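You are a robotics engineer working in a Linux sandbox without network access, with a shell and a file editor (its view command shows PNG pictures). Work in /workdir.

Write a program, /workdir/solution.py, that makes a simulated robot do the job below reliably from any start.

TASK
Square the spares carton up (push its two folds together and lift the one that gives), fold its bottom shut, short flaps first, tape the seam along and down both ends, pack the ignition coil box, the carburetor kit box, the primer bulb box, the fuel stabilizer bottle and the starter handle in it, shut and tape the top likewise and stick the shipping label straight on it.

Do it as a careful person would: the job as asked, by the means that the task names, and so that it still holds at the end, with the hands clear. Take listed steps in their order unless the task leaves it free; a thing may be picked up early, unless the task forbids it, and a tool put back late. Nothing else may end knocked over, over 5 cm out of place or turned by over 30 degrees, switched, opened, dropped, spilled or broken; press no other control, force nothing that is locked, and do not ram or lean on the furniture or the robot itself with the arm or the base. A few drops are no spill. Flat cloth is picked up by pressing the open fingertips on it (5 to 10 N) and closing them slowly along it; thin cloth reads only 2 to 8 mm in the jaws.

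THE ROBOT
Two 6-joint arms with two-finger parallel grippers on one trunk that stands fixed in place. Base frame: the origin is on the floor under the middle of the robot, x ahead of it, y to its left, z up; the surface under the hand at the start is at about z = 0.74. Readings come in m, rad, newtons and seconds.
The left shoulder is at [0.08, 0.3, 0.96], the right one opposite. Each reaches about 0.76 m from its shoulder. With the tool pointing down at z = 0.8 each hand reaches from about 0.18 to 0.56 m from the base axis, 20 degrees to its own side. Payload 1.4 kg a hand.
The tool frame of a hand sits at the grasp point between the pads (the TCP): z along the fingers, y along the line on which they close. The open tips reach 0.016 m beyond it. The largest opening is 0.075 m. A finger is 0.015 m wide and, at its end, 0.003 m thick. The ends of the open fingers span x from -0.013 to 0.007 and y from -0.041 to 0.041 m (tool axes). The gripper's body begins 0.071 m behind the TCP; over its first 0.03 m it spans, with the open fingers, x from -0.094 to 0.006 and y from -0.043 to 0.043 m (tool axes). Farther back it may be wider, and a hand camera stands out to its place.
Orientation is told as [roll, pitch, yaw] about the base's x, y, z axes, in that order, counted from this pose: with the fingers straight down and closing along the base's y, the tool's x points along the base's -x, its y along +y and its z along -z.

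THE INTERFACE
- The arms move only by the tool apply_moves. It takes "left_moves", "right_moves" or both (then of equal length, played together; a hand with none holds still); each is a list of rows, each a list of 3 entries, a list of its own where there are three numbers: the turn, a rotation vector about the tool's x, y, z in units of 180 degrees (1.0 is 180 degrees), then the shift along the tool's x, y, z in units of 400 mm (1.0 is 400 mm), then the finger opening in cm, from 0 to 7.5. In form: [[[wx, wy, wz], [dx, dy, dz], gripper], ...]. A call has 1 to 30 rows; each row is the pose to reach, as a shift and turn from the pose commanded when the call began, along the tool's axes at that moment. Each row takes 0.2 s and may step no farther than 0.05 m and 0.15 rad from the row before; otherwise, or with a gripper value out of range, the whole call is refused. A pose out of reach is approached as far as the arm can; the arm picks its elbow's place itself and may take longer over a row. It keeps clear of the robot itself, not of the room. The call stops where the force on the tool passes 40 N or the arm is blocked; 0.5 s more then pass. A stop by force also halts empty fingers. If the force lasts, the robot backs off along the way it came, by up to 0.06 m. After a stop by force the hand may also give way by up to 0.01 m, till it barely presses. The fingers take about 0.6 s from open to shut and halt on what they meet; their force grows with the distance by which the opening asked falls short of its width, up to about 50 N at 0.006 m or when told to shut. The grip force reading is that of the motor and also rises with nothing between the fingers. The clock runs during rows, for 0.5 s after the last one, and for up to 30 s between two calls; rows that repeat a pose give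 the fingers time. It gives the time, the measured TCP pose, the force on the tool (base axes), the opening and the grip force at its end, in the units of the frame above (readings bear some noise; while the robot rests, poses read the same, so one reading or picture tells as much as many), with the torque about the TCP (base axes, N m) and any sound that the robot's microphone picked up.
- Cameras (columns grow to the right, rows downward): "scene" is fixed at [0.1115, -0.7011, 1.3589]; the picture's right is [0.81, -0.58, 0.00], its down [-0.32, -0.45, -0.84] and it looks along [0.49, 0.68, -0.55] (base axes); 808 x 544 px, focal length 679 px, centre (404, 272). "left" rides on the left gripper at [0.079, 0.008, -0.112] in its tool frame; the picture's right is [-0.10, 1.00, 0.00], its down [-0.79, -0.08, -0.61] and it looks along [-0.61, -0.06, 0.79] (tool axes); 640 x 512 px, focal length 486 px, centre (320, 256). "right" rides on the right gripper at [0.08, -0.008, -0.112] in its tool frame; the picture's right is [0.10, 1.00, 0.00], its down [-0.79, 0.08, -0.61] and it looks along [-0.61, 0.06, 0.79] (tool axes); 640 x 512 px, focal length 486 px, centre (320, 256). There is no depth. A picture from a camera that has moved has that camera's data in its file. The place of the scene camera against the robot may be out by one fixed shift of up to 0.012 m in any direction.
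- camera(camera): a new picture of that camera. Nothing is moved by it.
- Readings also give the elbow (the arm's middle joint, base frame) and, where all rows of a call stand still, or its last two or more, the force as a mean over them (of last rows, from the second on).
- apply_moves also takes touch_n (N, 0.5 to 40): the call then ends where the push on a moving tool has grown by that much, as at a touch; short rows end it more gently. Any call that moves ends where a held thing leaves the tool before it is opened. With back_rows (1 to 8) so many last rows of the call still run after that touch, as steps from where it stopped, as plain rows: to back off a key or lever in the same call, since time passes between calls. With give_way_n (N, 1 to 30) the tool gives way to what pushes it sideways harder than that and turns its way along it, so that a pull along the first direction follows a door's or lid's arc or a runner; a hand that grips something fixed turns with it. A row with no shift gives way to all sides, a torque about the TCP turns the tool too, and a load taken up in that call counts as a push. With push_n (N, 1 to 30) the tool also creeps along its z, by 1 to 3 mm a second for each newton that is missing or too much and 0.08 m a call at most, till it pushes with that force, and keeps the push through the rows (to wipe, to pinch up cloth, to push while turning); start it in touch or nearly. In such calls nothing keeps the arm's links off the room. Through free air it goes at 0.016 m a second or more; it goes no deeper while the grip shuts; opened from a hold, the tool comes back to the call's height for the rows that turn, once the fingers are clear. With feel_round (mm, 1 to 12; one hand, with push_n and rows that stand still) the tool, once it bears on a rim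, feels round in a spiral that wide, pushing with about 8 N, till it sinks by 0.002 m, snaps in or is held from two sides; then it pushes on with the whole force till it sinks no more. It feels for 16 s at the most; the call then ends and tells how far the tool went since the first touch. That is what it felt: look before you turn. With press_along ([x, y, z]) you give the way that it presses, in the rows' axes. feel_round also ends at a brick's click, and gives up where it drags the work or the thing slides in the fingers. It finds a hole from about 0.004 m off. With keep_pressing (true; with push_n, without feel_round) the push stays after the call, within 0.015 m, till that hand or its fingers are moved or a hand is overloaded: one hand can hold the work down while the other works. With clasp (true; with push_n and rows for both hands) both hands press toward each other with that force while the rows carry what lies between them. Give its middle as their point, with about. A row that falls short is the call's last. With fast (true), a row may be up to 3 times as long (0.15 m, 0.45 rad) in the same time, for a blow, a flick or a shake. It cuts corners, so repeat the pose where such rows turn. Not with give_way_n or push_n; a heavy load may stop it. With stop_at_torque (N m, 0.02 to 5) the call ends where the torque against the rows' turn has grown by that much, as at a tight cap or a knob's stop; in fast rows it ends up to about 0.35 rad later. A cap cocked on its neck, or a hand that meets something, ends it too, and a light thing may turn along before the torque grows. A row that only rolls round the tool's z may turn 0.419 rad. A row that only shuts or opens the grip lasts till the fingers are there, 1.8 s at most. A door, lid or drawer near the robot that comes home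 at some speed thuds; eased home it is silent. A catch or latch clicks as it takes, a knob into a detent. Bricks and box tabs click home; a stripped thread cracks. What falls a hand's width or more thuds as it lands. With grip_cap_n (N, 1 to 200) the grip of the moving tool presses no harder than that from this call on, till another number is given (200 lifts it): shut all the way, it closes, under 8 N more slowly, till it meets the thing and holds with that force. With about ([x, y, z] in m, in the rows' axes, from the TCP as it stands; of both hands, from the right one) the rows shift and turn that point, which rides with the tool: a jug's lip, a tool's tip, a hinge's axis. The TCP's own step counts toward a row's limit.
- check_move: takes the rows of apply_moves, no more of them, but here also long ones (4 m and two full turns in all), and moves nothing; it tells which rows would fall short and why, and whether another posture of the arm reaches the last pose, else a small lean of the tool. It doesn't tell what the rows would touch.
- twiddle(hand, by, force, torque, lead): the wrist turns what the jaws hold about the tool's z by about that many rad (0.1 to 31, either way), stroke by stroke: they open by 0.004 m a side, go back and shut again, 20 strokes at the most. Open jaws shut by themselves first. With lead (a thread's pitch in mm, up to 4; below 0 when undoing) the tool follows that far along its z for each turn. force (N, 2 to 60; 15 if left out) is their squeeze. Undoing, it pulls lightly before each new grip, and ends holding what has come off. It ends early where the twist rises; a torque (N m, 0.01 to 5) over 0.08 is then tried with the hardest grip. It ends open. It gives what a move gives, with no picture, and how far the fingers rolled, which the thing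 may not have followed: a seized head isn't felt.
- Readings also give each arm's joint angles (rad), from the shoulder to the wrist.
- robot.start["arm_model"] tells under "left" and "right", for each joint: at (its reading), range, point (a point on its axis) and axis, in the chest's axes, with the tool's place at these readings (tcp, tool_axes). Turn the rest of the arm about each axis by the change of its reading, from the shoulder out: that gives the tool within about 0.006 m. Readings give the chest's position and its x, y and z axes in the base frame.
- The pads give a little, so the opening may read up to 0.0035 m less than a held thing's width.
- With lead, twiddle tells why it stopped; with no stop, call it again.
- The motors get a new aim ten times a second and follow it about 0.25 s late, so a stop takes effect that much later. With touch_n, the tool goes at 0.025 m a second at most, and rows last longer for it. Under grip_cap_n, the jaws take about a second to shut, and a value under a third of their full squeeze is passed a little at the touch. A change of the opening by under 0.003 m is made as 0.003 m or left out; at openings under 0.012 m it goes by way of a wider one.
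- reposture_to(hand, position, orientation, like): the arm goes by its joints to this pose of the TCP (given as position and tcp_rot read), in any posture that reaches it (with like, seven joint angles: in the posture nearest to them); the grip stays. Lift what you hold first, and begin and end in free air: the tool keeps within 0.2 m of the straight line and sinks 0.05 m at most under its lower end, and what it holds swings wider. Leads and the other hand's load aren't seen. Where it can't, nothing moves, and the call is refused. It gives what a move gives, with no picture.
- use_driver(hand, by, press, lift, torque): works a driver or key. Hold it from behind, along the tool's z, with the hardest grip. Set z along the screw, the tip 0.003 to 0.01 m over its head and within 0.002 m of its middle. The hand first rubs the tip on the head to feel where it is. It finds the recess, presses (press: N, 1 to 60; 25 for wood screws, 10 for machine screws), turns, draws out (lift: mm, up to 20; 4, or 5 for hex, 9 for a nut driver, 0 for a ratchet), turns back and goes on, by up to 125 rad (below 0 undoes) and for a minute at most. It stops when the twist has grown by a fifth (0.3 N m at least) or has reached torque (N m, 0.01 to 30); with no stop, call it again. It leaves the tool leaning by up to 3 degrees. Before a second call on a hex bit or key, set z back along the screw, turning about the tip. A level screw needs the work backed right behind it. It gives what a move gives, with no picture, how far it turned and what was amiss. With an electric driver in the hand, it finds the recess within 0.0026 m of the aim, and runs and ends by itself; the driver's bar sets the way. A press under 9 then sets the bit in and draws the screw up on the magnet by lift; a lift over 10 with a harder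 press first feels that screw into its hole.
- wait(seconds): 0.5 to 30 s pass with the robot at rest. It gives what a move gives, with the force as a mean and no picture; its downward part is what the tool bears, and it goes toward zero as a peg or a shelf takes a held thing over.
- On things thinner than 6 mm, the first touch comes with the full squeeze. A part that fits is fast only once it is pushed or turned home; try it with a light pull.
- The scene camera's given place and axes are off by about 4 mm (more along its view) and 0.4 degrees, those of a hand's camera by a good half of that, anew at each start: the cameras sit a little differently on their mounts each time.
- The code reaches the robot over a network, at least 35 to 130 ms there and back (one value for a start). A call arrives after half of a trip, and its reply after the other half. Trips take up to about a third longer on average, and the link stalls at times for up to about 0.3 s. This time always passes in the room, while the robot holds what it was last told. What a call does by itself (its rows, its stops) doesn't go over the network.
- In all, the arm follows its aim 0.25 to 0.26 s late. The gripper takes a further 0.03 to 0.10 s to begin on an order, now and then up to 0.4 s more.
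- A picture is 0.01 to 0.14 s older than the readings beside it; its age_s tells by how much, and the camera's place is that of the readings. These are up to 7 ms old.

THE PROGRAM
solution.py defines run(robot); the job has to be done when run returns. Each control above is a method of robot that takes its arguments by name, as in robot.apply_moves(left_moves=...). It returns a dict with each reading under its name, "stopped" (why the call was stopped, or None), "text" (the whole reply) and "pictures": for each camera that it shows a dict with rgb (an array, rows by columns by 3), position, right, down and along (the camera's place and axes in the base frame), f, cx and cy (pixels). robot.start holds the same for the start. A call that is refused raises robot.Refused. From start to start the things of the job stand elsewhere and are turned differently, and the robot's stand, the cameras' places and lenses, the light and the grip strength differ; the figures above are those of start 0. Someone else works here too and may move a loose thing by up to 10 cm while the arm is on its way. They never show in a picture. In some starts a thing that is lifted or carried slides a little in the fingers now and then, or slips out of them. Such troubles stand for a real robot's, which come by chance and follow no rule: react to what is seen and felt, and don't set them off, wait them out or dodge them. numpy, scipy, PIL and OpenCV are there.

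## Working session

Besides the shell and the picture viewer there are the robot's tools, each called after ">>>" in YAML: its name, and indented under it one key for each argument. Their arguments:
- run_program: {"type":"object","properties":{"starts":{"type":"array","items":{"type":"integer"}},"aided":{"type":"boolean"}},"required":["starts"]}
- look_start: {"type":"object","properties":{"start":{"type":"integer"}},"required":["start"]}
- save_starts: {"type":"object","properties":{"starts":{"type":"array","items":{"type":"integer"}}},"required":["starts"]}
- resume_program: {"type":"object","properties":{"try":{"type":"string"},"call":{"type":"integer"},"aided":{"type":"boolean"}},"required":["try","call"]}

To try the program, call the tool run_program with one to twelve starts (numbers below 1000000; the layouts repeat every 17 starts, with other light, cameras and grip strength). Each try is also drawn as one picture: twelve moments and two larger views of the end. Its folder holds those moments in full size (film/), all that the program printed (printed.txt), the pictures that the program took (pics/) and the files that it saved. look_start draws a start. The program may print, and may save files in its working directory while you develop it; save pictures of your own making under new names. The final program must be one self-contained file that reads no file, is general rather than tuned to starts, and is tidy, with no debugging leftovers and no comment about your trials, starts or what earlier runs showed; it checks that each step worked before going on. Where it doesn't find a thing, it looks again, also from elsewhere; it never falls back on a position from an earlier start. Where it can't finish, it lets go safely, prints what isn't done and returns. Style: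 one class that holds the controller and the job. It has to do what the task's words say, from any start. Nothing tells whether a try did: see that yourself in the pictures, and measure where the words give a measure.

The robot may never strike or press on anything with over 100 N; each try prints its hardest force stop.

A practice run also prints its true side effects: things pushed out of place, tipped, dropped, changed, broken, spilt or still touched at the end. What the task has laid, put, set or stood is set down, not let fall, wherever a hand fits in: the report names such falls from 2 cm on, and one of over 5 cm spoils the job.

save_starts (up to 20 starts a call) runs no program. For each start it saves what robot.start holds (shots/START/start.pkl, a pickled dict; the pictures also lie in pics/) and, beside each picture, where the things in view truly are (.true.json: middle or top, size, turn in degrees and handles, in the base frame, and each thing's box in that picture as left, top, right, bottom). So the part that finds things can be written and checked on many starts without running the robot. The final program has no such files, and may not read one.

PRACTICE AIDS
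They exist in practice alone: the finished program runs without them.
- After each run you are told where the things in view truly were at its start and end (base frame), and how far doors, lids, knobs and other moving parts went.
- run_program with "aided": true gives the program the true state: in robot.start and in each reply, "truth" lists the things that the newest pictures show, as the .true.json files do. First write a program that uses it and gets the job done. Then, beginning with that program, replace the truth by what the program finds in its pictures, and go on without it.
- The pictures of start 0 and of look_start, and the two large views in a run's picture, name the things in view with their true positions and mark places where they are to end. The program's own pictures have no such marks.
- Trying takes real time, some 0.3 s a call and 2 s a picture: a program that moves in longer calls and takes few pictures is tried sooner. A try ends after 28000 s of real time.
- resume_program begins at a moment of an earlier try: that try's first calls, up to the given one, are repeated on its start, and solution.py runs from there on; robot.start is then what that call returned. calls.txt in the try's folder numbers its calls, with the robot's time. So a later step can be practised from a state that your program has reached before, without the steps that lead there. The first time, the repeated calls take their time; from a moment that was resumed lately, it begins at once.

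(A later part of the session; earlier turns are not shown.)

```bash
cd /workdir; cat src/e_look.py src/f_square.py src/z_dev.py
```

```text
    # ------------------------------------------------------------ seeing

    def photo(self, source, held=True):
        """Takes a picture; the arms are left out of it, and so is what they hold unless held is False."""
        shot = self.robot.camera(camera=source)["pictures"][source]
        picture = SimpleNamespace(source=source, focal=shot["f"], centre=vec(shot["cx"], shot["cy"]), told=camera_pose(shot))
        if source in HANDS:
            arm, (eye, axes) = self.arm[source], picture.told
            R = axes @ arm.mount[1].T
            q = inverse(arm, eye - R @ arm.mount[0], R)[0]
            picture.q = q[0] + FLEX * (own_weight(arm, q) + self.load_torques(source, q, self.hand[source].push))[0]
        self.place_cameras([picture])
        cover = []
        for h, hand in self.hand.items():
            carried = np.r_[hand_balls(SIDE[h], 100 * self.reading[h + "_width"]), hand.held[:None if held else 0]]
            centres, radii = arm_balls(self.arm[h], self.posture(h), carried)
            cover += list(centres[0][:, None] + (radii + (0.006 if h == source else 0.015))[:, None, None] * unit(CUBE))
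        tints = self.tints[source]
        tints.append(develop(picture, shot["rgb"], cover, np.median(np.real(tints)) + 1j * np.median(np.imag(tints))))
        self.keep(picture, cover)  #D
        return picture

    def photos(self, **options):
        return [self.photo(source, **options) for source in ("scene", *HANDS)]

    def place_cameras(self, pictures):
        """Gives pictures the places from which they were truly taken."""
        for picture in pictures:
            if picture.source == "scene":
                picture.eye, picture.axes = picture.told[0] + self.scene_error[:3], picture.told[1] @ turn(self.scene_error[3:])
        for h, arm in self.arm.items():
            own = [picture for picture in pictures if picture.source == h]
            if own:
                p, R, _, _ = forward(arm, np.array([picture.q for picture in own]) + arm.error[:6])
                eyes = p + arm.error[6:9] + R @ (arm.mount[0] + arm.error[9:12])
                for picture, eye, axes in zip(own, eyes, R @ arm.mount[1] @ turn(arm.error[12:])):
                    picture.eye, picture.axes = eye, axes

    def view(self, h, target, distance, unlike=(), steep=(30, 42, 54, 66, 78)):
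        """Takes a hand, with its fingers shut, to look at a spot, and gives its picture in a list (empty if it can't).

        The arm's posture is as little like those of the pictures given as can be, or else near the present one."""
        arm, hand, boxes = self.arm[h], self.hand[h], self.obstacles()
        backs = np.array([level(bearing) * cos(angle) + UP * sin(angle) for bearing in range(0, 360, 15) for angle in steep])
        R = np.array([frame(-back, np.cross(back, UP)) for back in backs])[:, None] @ about(UP, np.arange(0, 360, 20))
        R = R.reshape(-1, 3, 3) @ (arm.mount[1] @ about(X, 11)).T
        eyes = np.repeat(target + distance * backs, 18, 0)
        p = eyes - R @ arm.mount[0]
        q, others = self.solve(h, p, R)[0], [picture.q for picture in unlike if picture.source == h]
        costs = -0.5 * np.min([norm((q - other) * vec(1.5, 1, 1, 1, 1, 0.6)) for other in others], 0) if others else 0
        costs = costs + 0.08 * np.abs(q - hand.q).sum(1) + 2 * np.maximum(0.1 - SIDE[h] * (p - target)[:, 1], 0)
        costs = costs + 2 * blocked(eyes, eyes + 0.6 * (target - eyes), self.obstacles("unknown"), 1)
        for _ in range(3):
            k, worth = self.best(h, [(p, R, boxes, (), self.balls(OTHER[h]))], costs, 0)
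            if k is None:
                break
            if self.route(h, q[k], 0) is not None:
                self.travel(h, p[k], R[k], 0)
                return [self.photo(h)]
            costs = costs + 9 * (norm(q - q[k]) < 0.6)
        print("   no view", h, target)  #D
        return []

    def match(self, name, thing, pictures, reaches=FAR):
        """The thing as it best fits the pictures near where it is thought to be, and how well it fits, from 0 to 1."""
        def changed(values):
            new = shifted(thing, values)
            if name != "carton":
                return new
            return altered(standing(new, skew=new.skew + values[3]), flaps=new.flaps + values[4:].reshape(2, 4))

        spread = POSE_SPREAD
        if name == "carton":
            spread = np.r_[spread, 8, np.repeat(np.where(vec(-1, 1) * thing.axes[2, 2] > 0.5, 12, 1), 4)]
        values, share, seen = fit(lambda trial: parts_of(name, changed(trial)), 0 * spread, spread, pictures, reaches,
                                  self.obstacles(name, "unknown"))
        return altered(changed(values), seen=seen), share * min(1, seen / 30)

    def seek(self, name, thing, pictures, reach):
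        """The likeliest poses of a thing within reach of where it was."""
        face = thing.axes @ SHAPES[name][0][1] if name == "leaflet" else np.eye(3)
        bearings = np.arange(-60, 61, 10) if name == "carton" and reach < 0.5 else np.arange(0, 360, 10)
        changes = search(parts_of(name, thing), thing.origin, face, pictures, self.obstacles(name, "unknown")[1:], reach, bearings, self.random)
        return [shifted(thing, change) for change in changes]

    def find(self, name, guesses, pictures, reach=0.2):
        """The best match to one of the guesses, or, where none is good, to what lies within reach of the first."""
        found = [self.match(name, guess, pictures) for guess in guesses if reach < 0.5]
        if not any(share > 0.6 for _, share in found):
            found += [self.match(name, guess, pictures, (0.08, 0.05) * (name == "leaflet") + FAR)
                      for guess in self.seek(name, guesses[0], pictures, reach)]
        self.judge(name, found)  #D
        return max(found, key=lambda pair: pair[1])

    def calibrate(self, pictures, reaches):
        """Fits the errors of the arms and cameras to the pictures of the things that are known; tells how well they fit."""
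        things = {**self.things, "carton": self.carton}
        things.pop("unknown", None)

        def build(values):
            self.arm["left"].error, self.arm["right"].error, self.scene_error = np.split(values[:36], [15, 30])
            self.place_cameras(pictures)
            return [part for (name, thing), change in zip(things.items(), values[36:].reshape(-1, 3))
                    for part in parts_of(name, shifted(thing, change))]

        now = np.r_[self.arm["left"].error, self.arm["right"].error, self.scene_error, np.zeros(3 * len(things))]
        spread = np.r_[ARM_SPREAD, ARM_SPREAD, SCENE_SPREAD, np.tile(POSE_SPREAD, len(things))]
        values, share, _ = fit(build, now, spread, pictures, reaches, FURNITURE)
        self.things.update({name: shifted(thing, change) for (name, thing), change in zip(things.items(), values[36:].reshape(-1, 3))})
        self.carton = self.things.pop("carton")
        for h in HANDS:
            self.hand[h].q = self.posture(h)
        print("   calibrated", len(pictures), round(share, 2))  #D
        return share

    def slot_depth(self, carton, pictures):
        """How much darker the flat carton is where the slots between the flaps of its upper layer should be."""
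        middle, along, _, half = walls(carton)
        spots = middle[3] - along[3] * half[3] + np.outer(np.r_[0.056:0.115:0.006, -0.056:-0.115:-0.006], carton.axes[:, 2])
        spots = spots[:, None] + np.outer(np.linspace(-0.012, 0.012, 17), along[0])
        light = np.concatenate([sample(picture.image, project(picture, spots)[0])[..., 2] for picture in pictures])
        return np.nansum(np.median(light, 1) - light.min(1))

    def survey(self):
        """Finds all things, and from them the errors of the arms and cameras. The hands stay high till all is known."""
        self.things, self.carton = {"unknown": make_thing(ZERO, np.eye(3))}, None
        for h in HANDS:
            self.park(h)
        pictures = [self.photo("scene")]
        for bearings in ((25, -10, -45), (60, 100, 135)):
            for h in HANDS:
                for bearing, reach in product(bearings, (0.3, 0.55)):
                    pictures += self.view(h, COLUMN * vec(1, SIDE[h], 1) + reach * level(SIDE[h] * bearing) + TABLE * UP, 0.52)
                self.park(h)
            if self.carton is None:
                self.carton = self.seek("carton", flat_carton(0.3, 0, 0), pictures, 0.7)[0]
                for h, _ in product(HANDS, range(3)):
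                    pictures += self.view(h, self.carton.origin, 0.48, pictures)
                self.calibrate(pictures, (0.05, 0.04) + FAR)
                self.carton = max((shifted(self.carton, (0, 0, a)) for a in (0, 180)), key=lambda c: self.slot_depth(c, pictures))
                if self.calibrate(pictures, NEAR) < 0.7:
                    raise RuntimeError("the flat carton wasn't seen well")
            for name in [name for name in LOOKS if name not in self.things][::-1]:
                thing, share = self.find(name, [make_thing(vec(0.3, 0, TABLE), np.eye(3))], pictures, 0.7)
                if share > 0.4:
                    self.things[name] = thing
            missing = [name for name in LOOKS if name not in self.things]
            if not missing:
                break
        else:
            raise RuntimeError("not found: " + ", ".join(missing))
        del self.things["unknown"]
        for h, names in (("left", list(SPARES)[:3]), ("right", ("tape gun", "label feeder"))):
            for distance in (0.26, 0.33, 0.26, 0.33):
                pictures += self.view(h, self.carton.origin, distance, pictures)
            for name in names:
                pictures += self.view(h, self.things[name].origin, 0.26, pictures)
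            self.park(h)
        if self.match("carton", self.carton, pictures, ())[1] < 0.6 or self.calibrate(pictures, NEAR) < 0.55:
            raise RuntimeError("things have moved while they were being looked at")

    def see_carton(self, *others):
        """Looks where the carton is and whether it is as expected or like one of the others, and at what lies round it."""
        pictures = []
        for _ in range(3):
            for h in HANDS:
                if not self.hand[h].load:
                    pictures += self.view(h, self.carton.origin, 0.44, pictures)
            pictures.append(self.photo("scene"))
            carton, share = self.find("carton", [self.carton, *others], pictures)
            if share > 0.55:
                self.carton = carton
                break
        else:
            raise RuntimeError("the carton isn't seen as it should be")
        for name, thing in self.things.items():
            there, share = self.match(name, thing, pictures, ())
            if there.seen > 25 and share < 0.25 and thing.origin[2] < TABLE + 0.001:
                there, share = self.find(name, [thing], pictures)
                self.things[name] = there if share > 0.5 else thing

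    def check_carton(self):
        """Makes sure, just before it is touched, that the carton is still where it was."""
        pictures = self.photos()
        if self.match("carton", self.carton, pictures, NEAR)[1] < 0.4:
            carton, share = self.find("carton", [self.carton], pictures)
            if share > 0.5 and np.ptp([walls(carton)[0], walls(self.carton)[0]], axis=0).max() > 0.012:
                self.carton = carton
                raise RuntimeError("the carton has been moved")

    def see(self, name, h, reach=0.2):
        """Looks where a thing is, from as many sides as it takes."""
        pictures = []
        for distance in (0.3, 0.42, 0.5):
            pictures += self.view(h, self.things[name].origin, distance, pictures) + [self.photo("scene")]
            thing, share = self.find(name, [self.things[name]], pictures, reach if distance < 0.5 else 0.7)
            if share > 0.45:
                self.things[name] = thing
                return thing
        raise RuntimeError(f"the {name} isn't to be seen")

    # ------------------------------------------------------------ squaring the carton up

    @staticmethod
    def fold_pose(carton, h, skew, gap=0.0, rise=0.0, push=ZERO):
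        """The pose in which a hand's shut tips bear with their leading corner on its fold of the lying carton."""
        along = level(heading(carton.axes[:, 0]))
        tip = (carton.origin + carton.axes[:, 1] * WIDTH / 2) * vec(1, 1, 0) + (TABLE + rise) * UP
        tip = tip - SIDE[h] * (LENGTH / 2 + 0.003 + gap) * along
        if h == "right":
            tip = tip + WIDTH * (along * cos(skew) + UP * sin(skew)) + 0.0015 * UP
        lean = np.interp(skew, [110, 150], [66, 78]) if h == "right" else 60
        R = frame(SIDE[h] * along * cos(lean) - UP * sin(lean), np.cross(along, UP))
        return tip - R @ TIP, R, 0, push

    def square_worth(self, carton):
        boxes = self.obstacles("carton")[1:]
        poses = [(h, skew, gap) for h in HANDS for skew, gap in ((0, 0.015), (45, 0), (90, 0), (140, 0))]
        return min(self.ease(h, *self.fold_pose(carton, h, skew, gap)[:2], 0, boxes, FURNITURE[:0])[0] for h, skew, gap in poses)

    def square(self, rise, force):
        """Pushes the folds together, lifts the right one, and bends the walls past square so that they stay."""
        carton, off = self.carton, {h: np.zeros(3) for h in HANDS}
        along = level(heading(carton.axes[:, 0]))
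        across, skew = np.cross(UP, along), carton.skew if carton.skew > 8 else 2

        def at(h, *args, **options):
            p, *rest = self.fold_pose(carton, h, *args, **options)
            return p + off[h], *rest

        def miss(h, skew):
            p, R = at(h, skew)[:2]
            return self.point(h) - p - R @ TIP

        def lift(skews, speed):
            """Takes the right fold along its arc, and tells whether it has come along."""
            ways = {"left": [], "right": []}
            for skew in skews:
                wall = along * cos(skew) + UP * sin(skew)
                push = np.interp(skew, [2, 12], [0, 2]) * np.cross(wall, across) - wall * np.interp(skew, [20, 90], [force, 8])
                ways["left"].append(at("left", 0, push=-along * (push @ along) - 4 * UP))
                ways["right"].append(at("right", skew, push=push))
            moved_on = self.move(ways, speed=speed)
            spot = WIDTH * wall + miss("right", skew) - along * (miss("left", 0) @ along)
            off["right"] -= 0.3 * across * (spot @ across)
            print("   lift %d: r %.4f skew %.0f" % (skew, norm(spot), np.degrees(np.arctan2(spot[2], spot @ along))), self.felt("right").round(1), (1e3 * miss("left", 0)).round(1))
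            return moved_on and abs(np.hypot(spot @ along, spot[2]) - WIDTH) < 0.011

        self.reach({h: [at(h, skew, 0.015, 0.03)] for h in HANDS})
        self.move({h: [at(h, skew, 0.014, 0.004)] for h in HANDS}, speed=0.06)
        self.move({h: [at(h, skew, 0.014, -0.005 * (h == "right"), -4 * UP * (h == "left" or skew < 8))] for h in HANDS}, speed=0.03, hold=2)
        if skew < 8:
            off["right"][2] = miss("right", 0)[2] + rise - WIDTH * sin(skew)
        self.move({"left": [at("left", 0, 0.004, push=along - 4 * UP)], "right": [at("right", skew, 0.008)]}, speed=0.03, hold=1)
        self.settle("right", within=0.001)
        self.move({"left": [at("left", 0, push=4 * along - 4 * UP)], "right": [at("right", skew, -0.014)]}, speed=0.02, hold=1)
        self.rep()
        for h in HANDS:
            off[h] += along * (miss(h, skew) @ along)
        steps = [([skew], 0.02)] + [(np.arange(max(a, skew), b + 1, 5), speed) for a, b, speed in (
            (5, 10, 0.015), (15, 25, 0.03), (30, 45, 0.05), (50, 70, 0.06), (75, 95, 0.06)) if b > skew]
        if abs((off["right"] - off["left"]) @ along) < 0.016 and all(lift(*step) for step in steps):
            off["right"][2] = 0.002
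            self.move({"right": [at("right", 97, push=-6 * UP)]}, hold=1)
            self.move({"left": [at("left", 0, 0.02, 0.02), at("left", 0, 0.1, 0.15)]})
            self.move({"right": [at("right", skew, push=-5 * UP) for skew in range(100, 146, 5)]}, speed=0.05)
            self.trace("over")
            self.wait(2)
            self.move({"right": [at("right", skew, push=-2 * UP) for skew in range(140, 94, -5)]
                       + [at("right", 90, 0, 0.012), at("right", 85, 0, 0.04)]}, speed=0.05)
            self.carton = altered(carton, skew=87.0)
        else:
            self.move({h: [(None, None, None, ZERO), (self.aim(h)[0] - 0.03 * SIDE[h] * along + 0.02 * UP,)] for h in HANDS}, speed=0.05)


import pickle, os, time as _time
np.set_printoptions(precision=4, suppress=True, linewidth=220)
_LOG = open("log.txt", "w") if os.getcwd() != "/workdir" else __import__("sys").stdout
def print(*a): _LOG.write(" ".join(str(x) for x in a) + "\n"); _LOG.flush()
WN = ["front", "right", "back", "left"]
class Spy:
    def __init__(s, robot, dev): s.robot, s.dev, s.start, s.Refused = robot, dev, robot.start, robot.Refused
    def __getattr__(s, name):
        def call(**kw):
            r = getattr(s.robot, name)(**kw); s.dev.n += 1; s.dev.upd(r)
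            if r.get("stopped") or "out of reach" in r.get("text", ""): print("  STOP", s.dev.n, [l for l in r["text"].split("\n") if not l.startswith(("t:", "left_", "right_", "chest", "right joints", "left joints"))])
            elif name != "camera":
                x = [l for l in r["text"].split("\n") if not l.startswith(("t:", "left_", "right_", "chest", "right joints", "left joints", "stops so far"))]
                if any(x): print("  TEXT", s.dev.n, x)
            return r
        return call
class Dev(Packer):
    def __init__(s, robot, state=None, cal=None):
        s.n = 0; s.k = 0; s.T = {}; s.upd(robot.start)
        start = robot.start
        if "arm_model" not in start: start["arm_model"] = pickle.load(open("/workdir/shots/3/start.pkl", "rb"))["arm_model"]
        super().__init__(Spy(robot, s))
        if state:
            f = open(f"/workdir/runs/{state[0]}/states.pkl", "rb"); got = None
            try:
                while True:
                    n, b = pickle.load(f)
                    if n <= state[1]: got = b
            except EOFError: pass
            s.__dict__.update(pickle.loads(got)); s.n = state[1]
        if cal:
            c = pickle.load(open(f"/workdir/v/cal{cal}.pkl", "rb"))
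            for h in HANDS: s.arm[h].error = np.r_[c[h][:6], c[h][12:], c[h][6:12]]; s.resync(h)
    def upd(s, r):
        if r.get("truth"): s.seen = {t["name"]: t for t in r["truth"]}; s.T.update(s.seen)
    def mark(s, name):
        s.wait(0.5); print("MARK", name, "call", s.n, "t", s.reading["t"]); s.save()
    def save(s):
        import io
        s.__dict__.setdefault("_states", {})[s.n] = pickle.dumps({k: v for k, v in s.__dict__.items() if k not in ("robot", "reading", "turns", "_states") and not k.startswith("_")})
        with open("states.pkl", "ab") as f: pickle.dump((s.n, s._states.pop(s.n)), f)
    def play(s, rows, **kw):
        s.save(); ok = super().play(rows, **kw); s.save(); return ok
    def true_carton(s, T=None):
        T = s.seen if T is None else T
        c = altered(s.carton) if s.carton else make_carton(ZERO, np.eye(3)); c.flaps = c.flaps.copy(); names = {"spares carton": 0}
        for i, w in enumerate(WN):
            if i: names[f"spares carton {w} wall"] = i
            for e, en in enumerate(("bottom", "top")):
                n = f"spares carton {w} {en} flap"; names[n] = 4 + 4 * e + i
                if n in T: c.flaps[e, i] = T[n]["now"]
            if i and f"spares carton {w} wall" in T: a = T[f"spares carton {w} wall"]["now"]; c.skew = 180 - a if i == 2 else a
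        c0 = altered(c, origin=ZERO, axes=np.eye(3)); P = panels(c0); A, B = [], []
        for n, k in names.items():
            if n in T:
                A.append(P[k][0]); B.append(T[n]["centre"])
                if k >= 4: A.append(flap_frame(c0, k // 4 - 1, k % 4, 0)[0]); B.append(T[n]["pivot"])
        if len(A) < 4: return None
        A, B = np.array(A), np.array(B); R = Rotation.align_vectors(B - B.mean(0), A - A.mean(0))[0].as_matrix()
        c.axes, c.origin = R, B.mean(0) - R @ A.mean(0); c.seen = [k for n, k in names.items() if n in T]
        return c
    def show(s, c):
        if c is None: return "unseen"
        z = c.axes[:, 2]; f = lambda e: " ".join("%d" % c.flaps[e, i] if 4 + 4 * e + i in getattr(c, "seen", range(12)) else "?" for i in range(4))
        return f"at {c.origin.round(3)} x {heading(c.axes[:, 0]):.1f} z {z.round(2)} skew {c.skew:.0f} bot [{f(0)}] top [{f(1)}]"
    def rep(s, *hands):
        for h in hands or HANDS:
            (p, R), (a, Ra) = s.pose(h), s.aim(h)
            print(f"  #{s.n} t={s.reading['t']} {h[0]} pt", s.point(h).round(3), "e", (1e3 * (s.point(h) - a - Ra @ s.hand[h].contact)).round(1), "deg", np.degrees(rotvec_of(R @ Ra.T)).round(1), "F", s.reading[h + "_ft_force"], "w", s.reading[h + "_width"], s.reading[h + "_grasp_force"], "cmd", (1e3 * (s.commanded(h)[0] - s.hand[h].command[0])).round(0), np.degrees(rotvec_of(s.commanded(h)[1] @ s.hand[h].command[1].T)).round(1))
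    def snap(s, name, *cams):
        s.k += 1; T = {}
        for c in cams or ("scene",):
            p = s.robot.camera(camera=c)["pictures"][c]; T.update(s.seen)
            cv2.imwrite(f"s{s.k:02d}_{name}_{c}.jpg", np.ascontiguousarray(p["rgb"][:, :, ::-1]), [1, 93])
        c = s.true_carton(T); print("==", name, f"#{s.n}", s.show(c)); return c
    def true_things(s):
        s.things = {}
        for n, t in s.T.items():
            n = n.replace("red ", "")
            if n in SHAPES: s.things[n] = make_thing(vec(*t["centre"][:2], TABLE if n not in SPARES else t["foot_top_z"][0]), about(UP, t["yaw"] + 90 * ('handle' in n)))
        s.things.setdefault("leaflet", make_thing(vec(.72, 0, TABLE), about(UP, -90)))
    def trace(s, name, *cams):
        s.snap(name, "scene", *cams); s.rep()
        if name == "packed": print("   ", [(n[:6], t["centre"], t["yaw"], t["tilt"]) for n, t in s.seen.items() if n in SPARES])
    def sweep(s,works,goal):
        ok=super().sweep(works,goal)
        if getattr(s,'_fake',0):
            s.move({w.hand:[w.at(goal)] for w in works})
            for w in works: w.angle=goal
        return ok or getattr(s,'_fake',0)
    def probe(s):
        if getattr(s,'verbose',0): s.snap('p'); print('     e',[((1e3*(s.point(h)-s.aim(h)[0]-s.aim(h)[1]@s.hand[h].contact)).round(0), s.felt(h).round(1)) for h in HANDS])
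    def see_carton(s):
        c = s.snap("see", "scene", "left", "right")
        if c is not None and not getattr(s.robot.robot, "rows", None) == 0: s.carton = c
    def look_at(d, h, target, az, el, dist, grip=None):
        eye = target + dist * (level(az) * cos(el) + UP * sin(el)); look = unit(target - eye); s = SIDE[h]
        C = frame(vec(-.61, -.06 * s, .79), vec(-.1 * s, 1, 0)) @ about(X, -12)
        R = np.array([frame(look, about(look, a) @ np.cross(look, UP + .01 * X)) @ C.T for a in range(0, 360, 10)]); P = eye - R @ vec(.079, .008 * s, -.112)
        k, w = d.best(h, [(P, R, d.obstacles(), (), d.balls(OTHER[h]))], np.zeros(len(R)))
        if k is None or w<.8 or d.route(h,d.solve(h,P[k],R[k])[0][0],7.5) is None: print("no view", h, az, el); return False
        d.travel(h, P[k], R[k], grip); return True
def resume3(robot, run, call):
    d=Dev(robot,state=(run,call)); d._fake=getattr(robot,'rows',None)==0
    if d._fake:
        for h in HANDS: robot.put(h,*d.hand[h].command)
        d.wait(.5)
    for n,(x,y,a) in {'tape gun':(.409,-.348,90),'label feeder':(.572,-.326,-63),'leaflet':(.759,.044,-93)}.items():
        if n!='tape gun' or not len(d.hand['right'].held): d.things[n]=make_thing(vec(x,y,TABLE),about(UP,a))
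    print(d.show(d.carton)); return d
def fresh3(robot):
    d=Dev(robot,cal=3); d.true_things(); d._fake=getattr(robot,'rows',None)==0
    for n,(x,y,a) in {'tape gun':(.409,-.348,90),'label feeder':(.572,-.326,-63),'leaflet':(.759,.044,-93)}.items():
        d.things[n]=make_thing(vec(x,y,TABLE),about(UP,a))
    t=d.T['spares carton']; A=about(UP,t['yaw'])@np.array([[1.,0,0],[0,0,1],[0,-1,0]])
    d.carton=make_carton(vec(*t['centre'][:2],TABLE+CARD+WIDTH/2),A,2.)
    for rise in ((.0045,15),(.007,18),(.002,20)):
        d.square(*rise); d.see_carton()
        if d.carton.skew>70 or d._fake: break
    if d._fake: d.carton.skew=88
    d.mark('square'); return d
```

```bash
cd /workdir; cat src/g_job.py src/h_tape.py
```

```text
    # ------------------------------------------------------------ the carton

    def pair(self, options, stages_of):
        """The best of several ways to share a job between both hands: the way, and each hand's candidate."""
        found, worth = None, -np.inf
        for option in options:
            first, second = sorted(HANDS, key=lambda h: self.best(h, *stages_of(option, h))[1])
            stages, costs = stages_of(option, first)
            a, worth_a = self.best(first, stages, costs)
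            if a is None or worth_a < worth:
                continue
            others = [self.balls(first, self.solve(first, p[a], R[a])[0], 0) for p, R, *_ in stages]
            stages, costs = stages_of(option, second)
            b, worth_b = self.best(second, [(*stage, other) for stage, other in zip(stages, others)], costs)
            if b is not None and min(worth_a, worth_b) > worth:
                found, worth = (option, {first: a, second: b}), min(worth_a, worth_b)
        return found, worth

    def plan_carry(self, start, goal, height=0.0):
        """How both hands clasp the carton by two walls and take it to the goal: their ways and the plan's worth."""
        spin = rotvec_of(goal.axes @ start.axes.T)
        count = 2 + int(np.degrees(norm(spin)) / 8)
        cartons = [standing(start, origin=start.origin + (goal.origin - start.origin) * f, axes=turn(spin * f) @ start.axes)
                   for f in np.linspace(0, 1, count)]
        cartons = [start] + [altered(c, origin=c.origin + 0.014 * UP) for c in cartons] + [goal]
        boxes, grid = self.obstacles("carton"), list(product(range(0, 360, 6), (52, 58, 64, 70), (1, -1)))
        costs = np.array([abs(lean - 62) / 60 for _, lean, _ in grid])

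        def poses(normal, carton, gap, rows=slice(None)):
            arounds = [(about(normal, a) @ UP, lean, flip) for a, lean, flip in grid[rows]]
            R = carton.axes @ np.array([frame(u * sin(lean) - normal * cos(lean), flip * np.cross(normal, u))
                                        for u, lean, flip in arounds])
            spot = normal * (np.abs(normal) @ vec(LENGTH, WIDTH, 0) / 2 + CARD + gap) + height * start.axes[2, 2] * UP
            return touching(carton.origin + carton.axes @ spot, carton.axes @ normal, R), R

        def stages_of(normal, h):
            some = [(start, 0.025), (goal, 0.025)] + [(c, 0) for c in [start, goal] + cartons[1:-1:3] + cartons[-2:-1]]
            return [(*poses(normal * SIDE[h], c, gap), boxes, panels(c)) for c, gap in some], costs

        normals = [n for n in (X, -X, Y, -Y) if max(abs(c.axes[2] @ n) for c in (start, goal)) < 0.3
                   and (start.axes + goal.axes)[1] @ n > 0.3]
        found, worth = self.pair(normals, stages_of)
        if found is None:
            return None, worth
        normal, picks = found
        print('    clasp', normal, {h: grid[k] for h, k in picks.items()}, round(worth, 2))
        steps = [(start, 0.025, 0), (start, 0, 0)] + [(c, 0, 1) for c in cartons] + [(goal, 0, 0), (goal, 0.025, 0)]
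        return {h: [(*(part[0] for part in poses(normal * SIDE[h], c, gap, slice(k, k + 1))), 0,
                     -firm * SIDE[h] * c.axes @ normal) for c, gap, firm in steps] for h, k in picks.items()}, worth

    def carry(self, ways, goal, squeeze=7.0):
        ways = {h: [(p, R, grip, push * squeeze) for p, R, grip, push in way] for h, way in ways.items()}
        self.reach(ways)
        self.move({h: way[1:3] for h, way in ways.items()}, speed=0.05, hold=1)
        self.move({h: way[3:-3] for h, way in ways.items()}, speed=0.1)
        self.move({h: way[-3:] for h, way in ways.items()}, speed=0.05)
        self.carton = goal

    def stand(self, end, bearing):
        """Stands the carton at the work place with this end up and its length at this bearing."""
        for _ in range(8):
            carton = self.carton
            rise, now = (2 * end - 1) * carton.axes[2, 2], heading(carton.axes[:, 0])
            if rise > 0.9 and abs(wrap(bearing - now, 180)) < 8 and norm((carton.origin - self.place)[:2]) < 0.025:
                return
            tips = [tip for tip in (90, -90) if (2 * end - 1) * (carton.axes @ about(X, tip))[2, 2] > rise + 0.5]
            if tips:
                options = [(tip, b) for b in (min(bearing, 90), 90) for tip in tips] + [(0, 90)] * bool(abs(wrap(now - 90, 180)) > 8)
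            else:
                options = [(0, bearing)] + [(0, now + wrap(bearing - now, 180) / 2)] * bool(abs(wrap(bearing - now, 180)) > 20)
            plans = []
            for tip, b in dict.fromkeys(options):
                goal = standing(carton, origin=self.place, axes=about(UP, wrap(b - now, 180)) @ carton.axes @ about(X, tip))
                plans.append((*self.plan_carry(carton, goal), goal))
                print("   carry plan", tip, b, plans[-1][1])
                if plans[-1][1] > 0.35:
                    break
            ways, _, goal = max(plans, key=lambda plan: plan[1])
            if ways is None:
                raise RuntimeError("the carton can't be clasped")
            self.carry(ways, goal)
            self.see_carton()
        raise RuntimeError("the carton didn't come to stand as it should")

    # ------------------------------------------------------------ the flaps

    def plan_flap(self, h, carton, end, wall, stages, radius, side=1, aside=0.0, other=None, fence=()):
        """How a hand bears on a flap, from outside (side 1) or from inside (-1).

        A stage gives the flap's angle (None: at rest), the tips' gap from it and their distance from the hinge."""
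        turns, follow = np.concatenate([self.turns] * 2), np.repeat([0.0, 0.3], len(self.turns))
        rest, boxes = carton.flaps[end, wall], self.obstacles("carton") + list(fence)
        head_on = np.abs(turns[:, :, 2] @ walls(carton)[2][wall])

        def poses(rows, angle, gap=0.0, out=radius):
            angle = rest if angle is None else angle
            inner = max(angle, 0) if side > 0 else angle
            hinge, edge, face = flap_frame(carton, end, wall, inner)
            R = turn(np.outer(follow[rows], np.radians(inner) * np.cross(face, edge))) @ turns[rows]
            point = hinge + FLAP * flap_frame(carton, end, wall, angle)[1] - (FLAP - out) * edge
            return touching(point + side * (CARD / 2 + gap) * face + aside * walls(carton)[1][wall % 2], side * face, R), R, side * face

        def at(angle, gap=0.0, out=radius, force=0.0):
            p, R, face = poses(slice(k, k + 1), angle, gap, out)
            return p[0], R[0], 0, -face * force

        k, worth = self.best(h, [(*poses(slice(None), *stage)[:2], boxes,
                                  panels(bent(carton, end, [wall], rest if stage[0] is None else stage[0])), other) for stage in stages],
                             0.2 * (1 + side * turns[:, :, 2] @ flap_frame(carton, end, wall, side * 60)[2])
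                             + 8 * np.maximum(head_on - 0.45, 0) * (rest < 25))
        return SimpleNamespace(hand=h, end=end, wall=wall, side=side, radius=radius, at=at, worth=worth, fresh=abs(rest) < 15, angle=rest,
                               force=CREASE[wall % 2] / radius)

    def balls_at(self, h, p, R, grip=0, *_):
        return self.balls(h, self.solve(h, p, R)[0], grip)

    def plan_flaps(self, end, flaps, stages, radius, side=1, asides=(0,)):
        """Each hand's work on the flap of its side. The arms keep to their sides of the carton's middle."""
        middle, along, inward, _ = walls(self.carton)
        near, far = sorted(flaps, key=lambda i: -middle[i][1])
        fence = [(self.carton.origin, frame(UP, inward[near]), vec(0.001, 0.4 if flaps == SHORT else 0.15, 0.6))]
        plans = [max((self.plan_flap(h, self.carton, end, wall, stages, radius, side, aside, fence=fence)
                      for aside in asides), key=lambda work: work.worth) for h, wall in zip(HANDS, (near, far))]
        return self.choose([plans], "the flaps are out of reach")

    @staticmethod
    def choose(plans, trouble):
        """The plan whose worst part is the best."""
        plans = [plan for plan in plans if min(part.worth for part in plan) > -np.inf]
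        if not plans:
            raise RuntimeError(trouble)
        print("   plans", [[round(float(part.worth), 2) for part in plan] for plan in plans])
        return max(plans, key=lambda plan: min(part.worth for part in plan))

    def sweep(self, works, goal):
        """Pushes flaps on step by step, each time with the force that the last step took; tells whether they got there."""
        for step in range(12):
            ways, gains = {}, []
            for work in works:
                angles = work.angle + work.side * np.arange(-20, 50, 1.5)
                misses = np.array([p + R @ TIP for p, R, *_ in map(work.at, angles)]) - self.point(work.hand)
                now = angles[np.argmin(norm(misses))]
                felt = self.felt(work.hand) @ work.at(now, force=1)[3]
                print("   sweep", work.hand, round(now), "off %.3f" % norm(misses).min(), "f %.1f" % felt, self.felt(work.hand).round(1))
                left = work.side * (goal - now)
                if step == 2 and work.fresh and felt < 0.35 * work.force:
                    return False
                if left > 3:
                    force = np.clip(felt, 0.5 * work.force, 1.4 * work.force)
                    ways[work.hand] = [work.at(now + work.side * min(22, left + 3) * f / 3, force=force) for f in (1, 2, 3)]
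                    gains.append(work.side * (now - work.angle))
                work.angle = now
            if not ways or step > 1 and max(gains) < 2.5:
                break
            self.move(ways, speed=0.07)
            self.probe()
        return all(work.side * (goal - work.angle) < 12 for work in works)

    @staticmethod
    def release(work):
        """The way on which a hand lets its flap spring back."""
        return [work.at(work.angle * f) for f in np.linspace(0.95, 0.5, 5)] + [work.at(0.45 * work.angle, 0.015)]

    def let_spring(self, works, seconds):
        """Holds the flaps till their creases have set, and lets them go."""
        self.trace("bent")
        self.wait(seconds)
        self.move({work.hand: self.release(work) for work in works}, speed=0.06)
        for work in works:
            self.carton = bent(self.carton, work.end, [work.wall], 0.58 * work.angle)

    def splay(self):
        """Bends the short top flaps out, so that a hand fits into the carton."""
        stages = [(None, 0.012), (None, 0.012, FLAP + 0.02), (-18,), (-45,), (-80,)]
        works = self.plan_flaps(TOP, SHORT, stages, 0.056, -1, (0, 0.02, -0.02))
        self.reach({work.hand: [work.at(*stages[1])] for work in works})
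        self.move({work.hand: [work.at(*stages[0]), work.at(None)] for work in works}, speed=0.06)
        self.settle(*HANDS, within=0.003)
        self.sweep(works, -80)
        self.let_spring(works, 4)

    def fold(self, end, flaps):
        """Bends two opposite flaps in at once, so that each hand takes up the other's push."""
        works = self.plan_flaps(end, flaps, [(90,), (45,), (0,), (None, 0.004), (None, 0.02)], 0.055)
        self.reach({work.hand: [work.at(None, 0.02)] for work in works})
        self.move({work.hand: [work.at(None)] for work in works}, speed=0.05)
        self.settle(*HANDS, within=0.003)
        self.trace("start")
        if not self.sweep(works, 90):
            raise RuntimeError("flap")
        self.let_spring(works, 4 if flaps == LONG else 0.5)

    def crease(self, end, angle):
        """Bends both short flaps on into the carton, so far that they spring back only till they lie level."""
        works = self.plan_flaps(end, SHORT, [(angle,), (90,), (None,), (None, 0.02)], 0.05, asides=(0, 0.02, -0.02))
        self.reach({work.hand: [work.at(None, 0.02)] for work in works})
        self.move({work.hand: [work.at(None)] for work in works}, speed=0.06)
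        self.sweep(works, 90)
        self.sweep(works, angle)
        self.let_spring(works, 10)

    # ------------------------------------------------------------ taping

    def gun_grip(self, gun):
        return gun.origin + gun.axes @ GUN_GRIP, gun.axes @ GUN_GRIP_TURN

    def take_gun(self):
        hand, (p, R) = self.hand["right"], self.gun_grip(self.things["tape gun"])
        self.travel("right", p + 0.07 * UP, R, 5.0)
        self.move({"right": [(p + 0.02 * UP,), (p,)]}, speed=0.06, hold=1)
        self.settle("right")
        self.nudge("right", grip=0, hold=4)
        self.gun_home = self.things.pop("tape gun")
        hand.weight, hand.middle = GUN_WEIGHT, (GUN_MIDDLE - GUN_GRIP) @ GUN_GRIP_TURN
        hand.contact, hand.held = (ROLLER - GUN_GRIP) @ GUN_GRIP_TURN, gun_balls()
        self.nudge("right", 0.01 * UP, speed=0.03)
        if not self.nudge("right", 0.09 * UP, speed=0.08):
            raise RuntimeError("the gun slipped")

    def let_go(self, h, grip):
        hand = self.hand[h]
        hand.weight, hand.contact, hand.held = 0.0, TIP, np.zeros((0, 4))
        self.nudge(h, grip=grip, push=ZERO, hold=2)

    def put_gun(self):
        p, R = self.gun_grip(self.gun_home)
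        self.travel("right", p + 0.06 * UP, R)
        self.settle("right", within=0.003)
        self.move({"right": [(p + 0.004 * UP,)]}, speed=0.05)
        self.hand["right"].weight = 0.0
        self.move({"right": [(p,)]}, speed=0.03, hold=1)
        self.let_go("right", 5.0)
        self.nudge("right", 0.08 * UP)
        self.things["tape gun"] = self.gun_home

    def seam(self, toward=150):
        """The middle of the carton's upper face, and the direction along it."""
        along = level(heading(self.carton.axes[:, 0]))
        return self.carton.origin + (HEIGHT + CARD) / 2 * UP, along * np.sign(along @ level(toward))

    def hold_flaps(self, end, force=15.0):
        """The left hand's open fingers lay both long flaps down, near the end at which the tape will arrive."""
        top, along = self.seam()
        R = frame(-along * sin(38) - UP * cos(38), along)
        way = [(touching(top + 0.068 * along + (0.056 * cos(a) + gap) * UP, UP, R), R, min(7.5, 200 * (0.076 - 0.056 * sin(a))),
                -UP * push) for a, gap, push in [(35, 0.035, 0), (35, 0.005, 0)] + [(a, 0, (a - 40) / 5) for a in range(45, 91, 9)]]
        self.travel("left", *way[0][:3])
        self.move({"left": way[1:] + [(None, None, None, -force * UP)]}, speed=0.04, hold=2)
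        flaps = self.carton.flaps.copy()
        flaps[end] = 90
        self.carton = altered(self.carton, flaps=flaps)

    def tape_way(self):
        """The roller's way up one end, along the seam and down the other: runs from the middle, places, normals."""
        top, along = self.seam()
        half, chamfer, way = LENGTH / 2 + CARD, 0.006, []
        for s in (-1, 1):
            corner, part = top + s * (half - chamfer) * along - chamfer * UP, []
            for a in (0, 30, 60, 90):
                normal = UP * cos(a) + s * along * sin(a)
                part.append((s * (half - chamfer + 0.02 * np.radians(a)), corner + (chamfer + ROLLER_RADIUS) * normal, normal))
            part.append((part[-1][0] + s * (self.legs - chamfer), part[-1][1] - (self.legs - chamfer) * UP, normal))
            way += part[::s]
        runs, places, normals = (np.array(part) for part in zip(*way))
        fine = np.arange(runs[0], runs[-1], 0.001)
        places, normals = (np.stack([np.interp(fine, runs, part) for part in v.T], 1) for v in (places, normals))
        return fine, places, unit(normals)

    def tape(self, end):
        """Rolls the tape on from end to end and cuts it, while the left hand holds the flaps and the carton."""
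        self.take_gun()
        self.hold_flaps(end)
        self.trace("held")
        (top, along), (runs, places, normals) = self.seam(), self.tape_way()
        across, shift = np.cross(UP, along), np.zeros(3)
        leans = [-0.14, -0.1, -0.02, 0.1, 0.135], [5, 0, -5, -45, -52]
        forces = np.interp(np.abs(runs), [0.085, 0.097, 0.135, 0.148], [5.5, 3, 3, 5.5])

        def at(k, gap=0.0, force=1.0, ahead=0.0, drag=0.0, lean=None):
            onward = np.cross(across, normals[k])
            lean = np.interp(runs[k] + ahead, *leans) if lean is None else lean
            p, R = gun_pose(places[k] + shift + gap * normals[k] + ahead * onward, along, lean)
            return p, R, 0, drag * onward - force * forces[k] * normals[k]

        def backed(way, **options):
            down = self.hand["left"].push[2] * UP
            return self.move({"right": way, "left": [(None, None, None, down - 0.7 * w[3] * vec(1, 1, 0)) for w in way]}, **options)

        def roll(goal):
            before, urge = -9, 0.0
            for _ in range(20):
                off = self.point("right") - places - shift
                k = np.argmin(norm(off - np.outer(off @ across, across)))
                pull = self.felt("right") @ np.cross(across, normals[k])
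                print(f"   #{self.n} run {runs[k]:.3f} n {off[k] @ normals[k] * 1e3:.1f} side {(off[k] + shift) @ across * 1e3:.1f} Fn {-self.felt('right') @ normals[k]:.1f} drag {pull:.1f} w {self.reading['right_width']}")
                if runs[k] > goal - 0.005:
                    return
                before, urge = k, (urge + 1) * (k < before + 4)
                shift[:] -= 0.3 * across * ((off[k] + shift) @ across)
                if forces[k] > 5:
                    shift[:] += 0.7 * normals[k] * np.clip(off[k] @ normals[k], -0.005, 0.005)
                step = min(np.clip(-0.13 - runs[k] if runs[k] < -0.1 else 0.1 - runs[k], 0.011, 0.03), goal - runs[k])
                backed([at(k, ahead=step * f / 3, drag=1 + min(urge, 6)) for f in (1, 2, 3)], speed=0.05)
            raise RuntimeError("the tape gun doesn't roll on")

        self.travel("right", *at(0, 0.025)[:3])
        self.settle("right", within=0.002)
        backed([at(0, 0.008, 0), at(0)], speed=0.03, hold=3)
        shift += along * np.clip((self.point("right") - places[0]) @ along, -0.015, 0.015)
        self.trace("touch")
        roll(-0.02)
        self.trace("half")
        self.hold_aside([self.balls("right", self.solve("right", *at(k)[:2])[0]) for k in np.searchsorted(runs, [-0.02, 0.03, 0.08, 0.12, runs[-1]])])
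        roll(runs[-1])
        for lean in range(-45, -24, 5):
            backed([at(-1, lean=lean)], speed=0.05)
            if "snap" in self.reading["text"]:
                break
        else:
            raise RuntimeError("the tape wasn't cut")
        backed([at(-1, 0, 0, lean=lean), at(-1, 0.03, 0, lean=lean)], speed=0.04)
        self.move({"left": [(None, None, None, ZERO), (self.aim("left")[0] + 0.03 * UP,)]}, speed=0.06)
        self.park("left")
        self.put_gun()

    def hold_aside(self, gun_ways):
        """The left hand leaves the seam, which the tape holds by now, and presses on the carton beside it."""
        (top, along), (p, R) = self.seam(), self.aim("left")
        side, boxes = np.cross(along, UP), self.obstacles("carton")
        self.move({"left": [(p, R, None, ZERO), (p + 0.012 * UP,), (p + 0.012 * UP + 0.04 * side - 0.04 * R[:, 2],)]}, speed=0.06)
        spots = touching(top + 0.055 * side - 0.03 * along, UP, self.turns)
        k, _ = self.best("left", [(spots + rise * UP, self.turns, boxes, panels(self.carton), other)
                                  for rise, other in [(0.03, gun_ways[0])] + [(0, other) for other in gun_ways]],
                         0.5 * (1 + self.turns[:, 2, 2]))
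        if k is None:
            raise RuntimeError("the left hand can't hold the carton beside the seam")
        self.travel("left", spots[k] + 0.03 * UP, self.turns[k], 0)
        self.move({"left": [(spots[k],), (None, None, None, -12 * UP)]}, speed=0.05)
```

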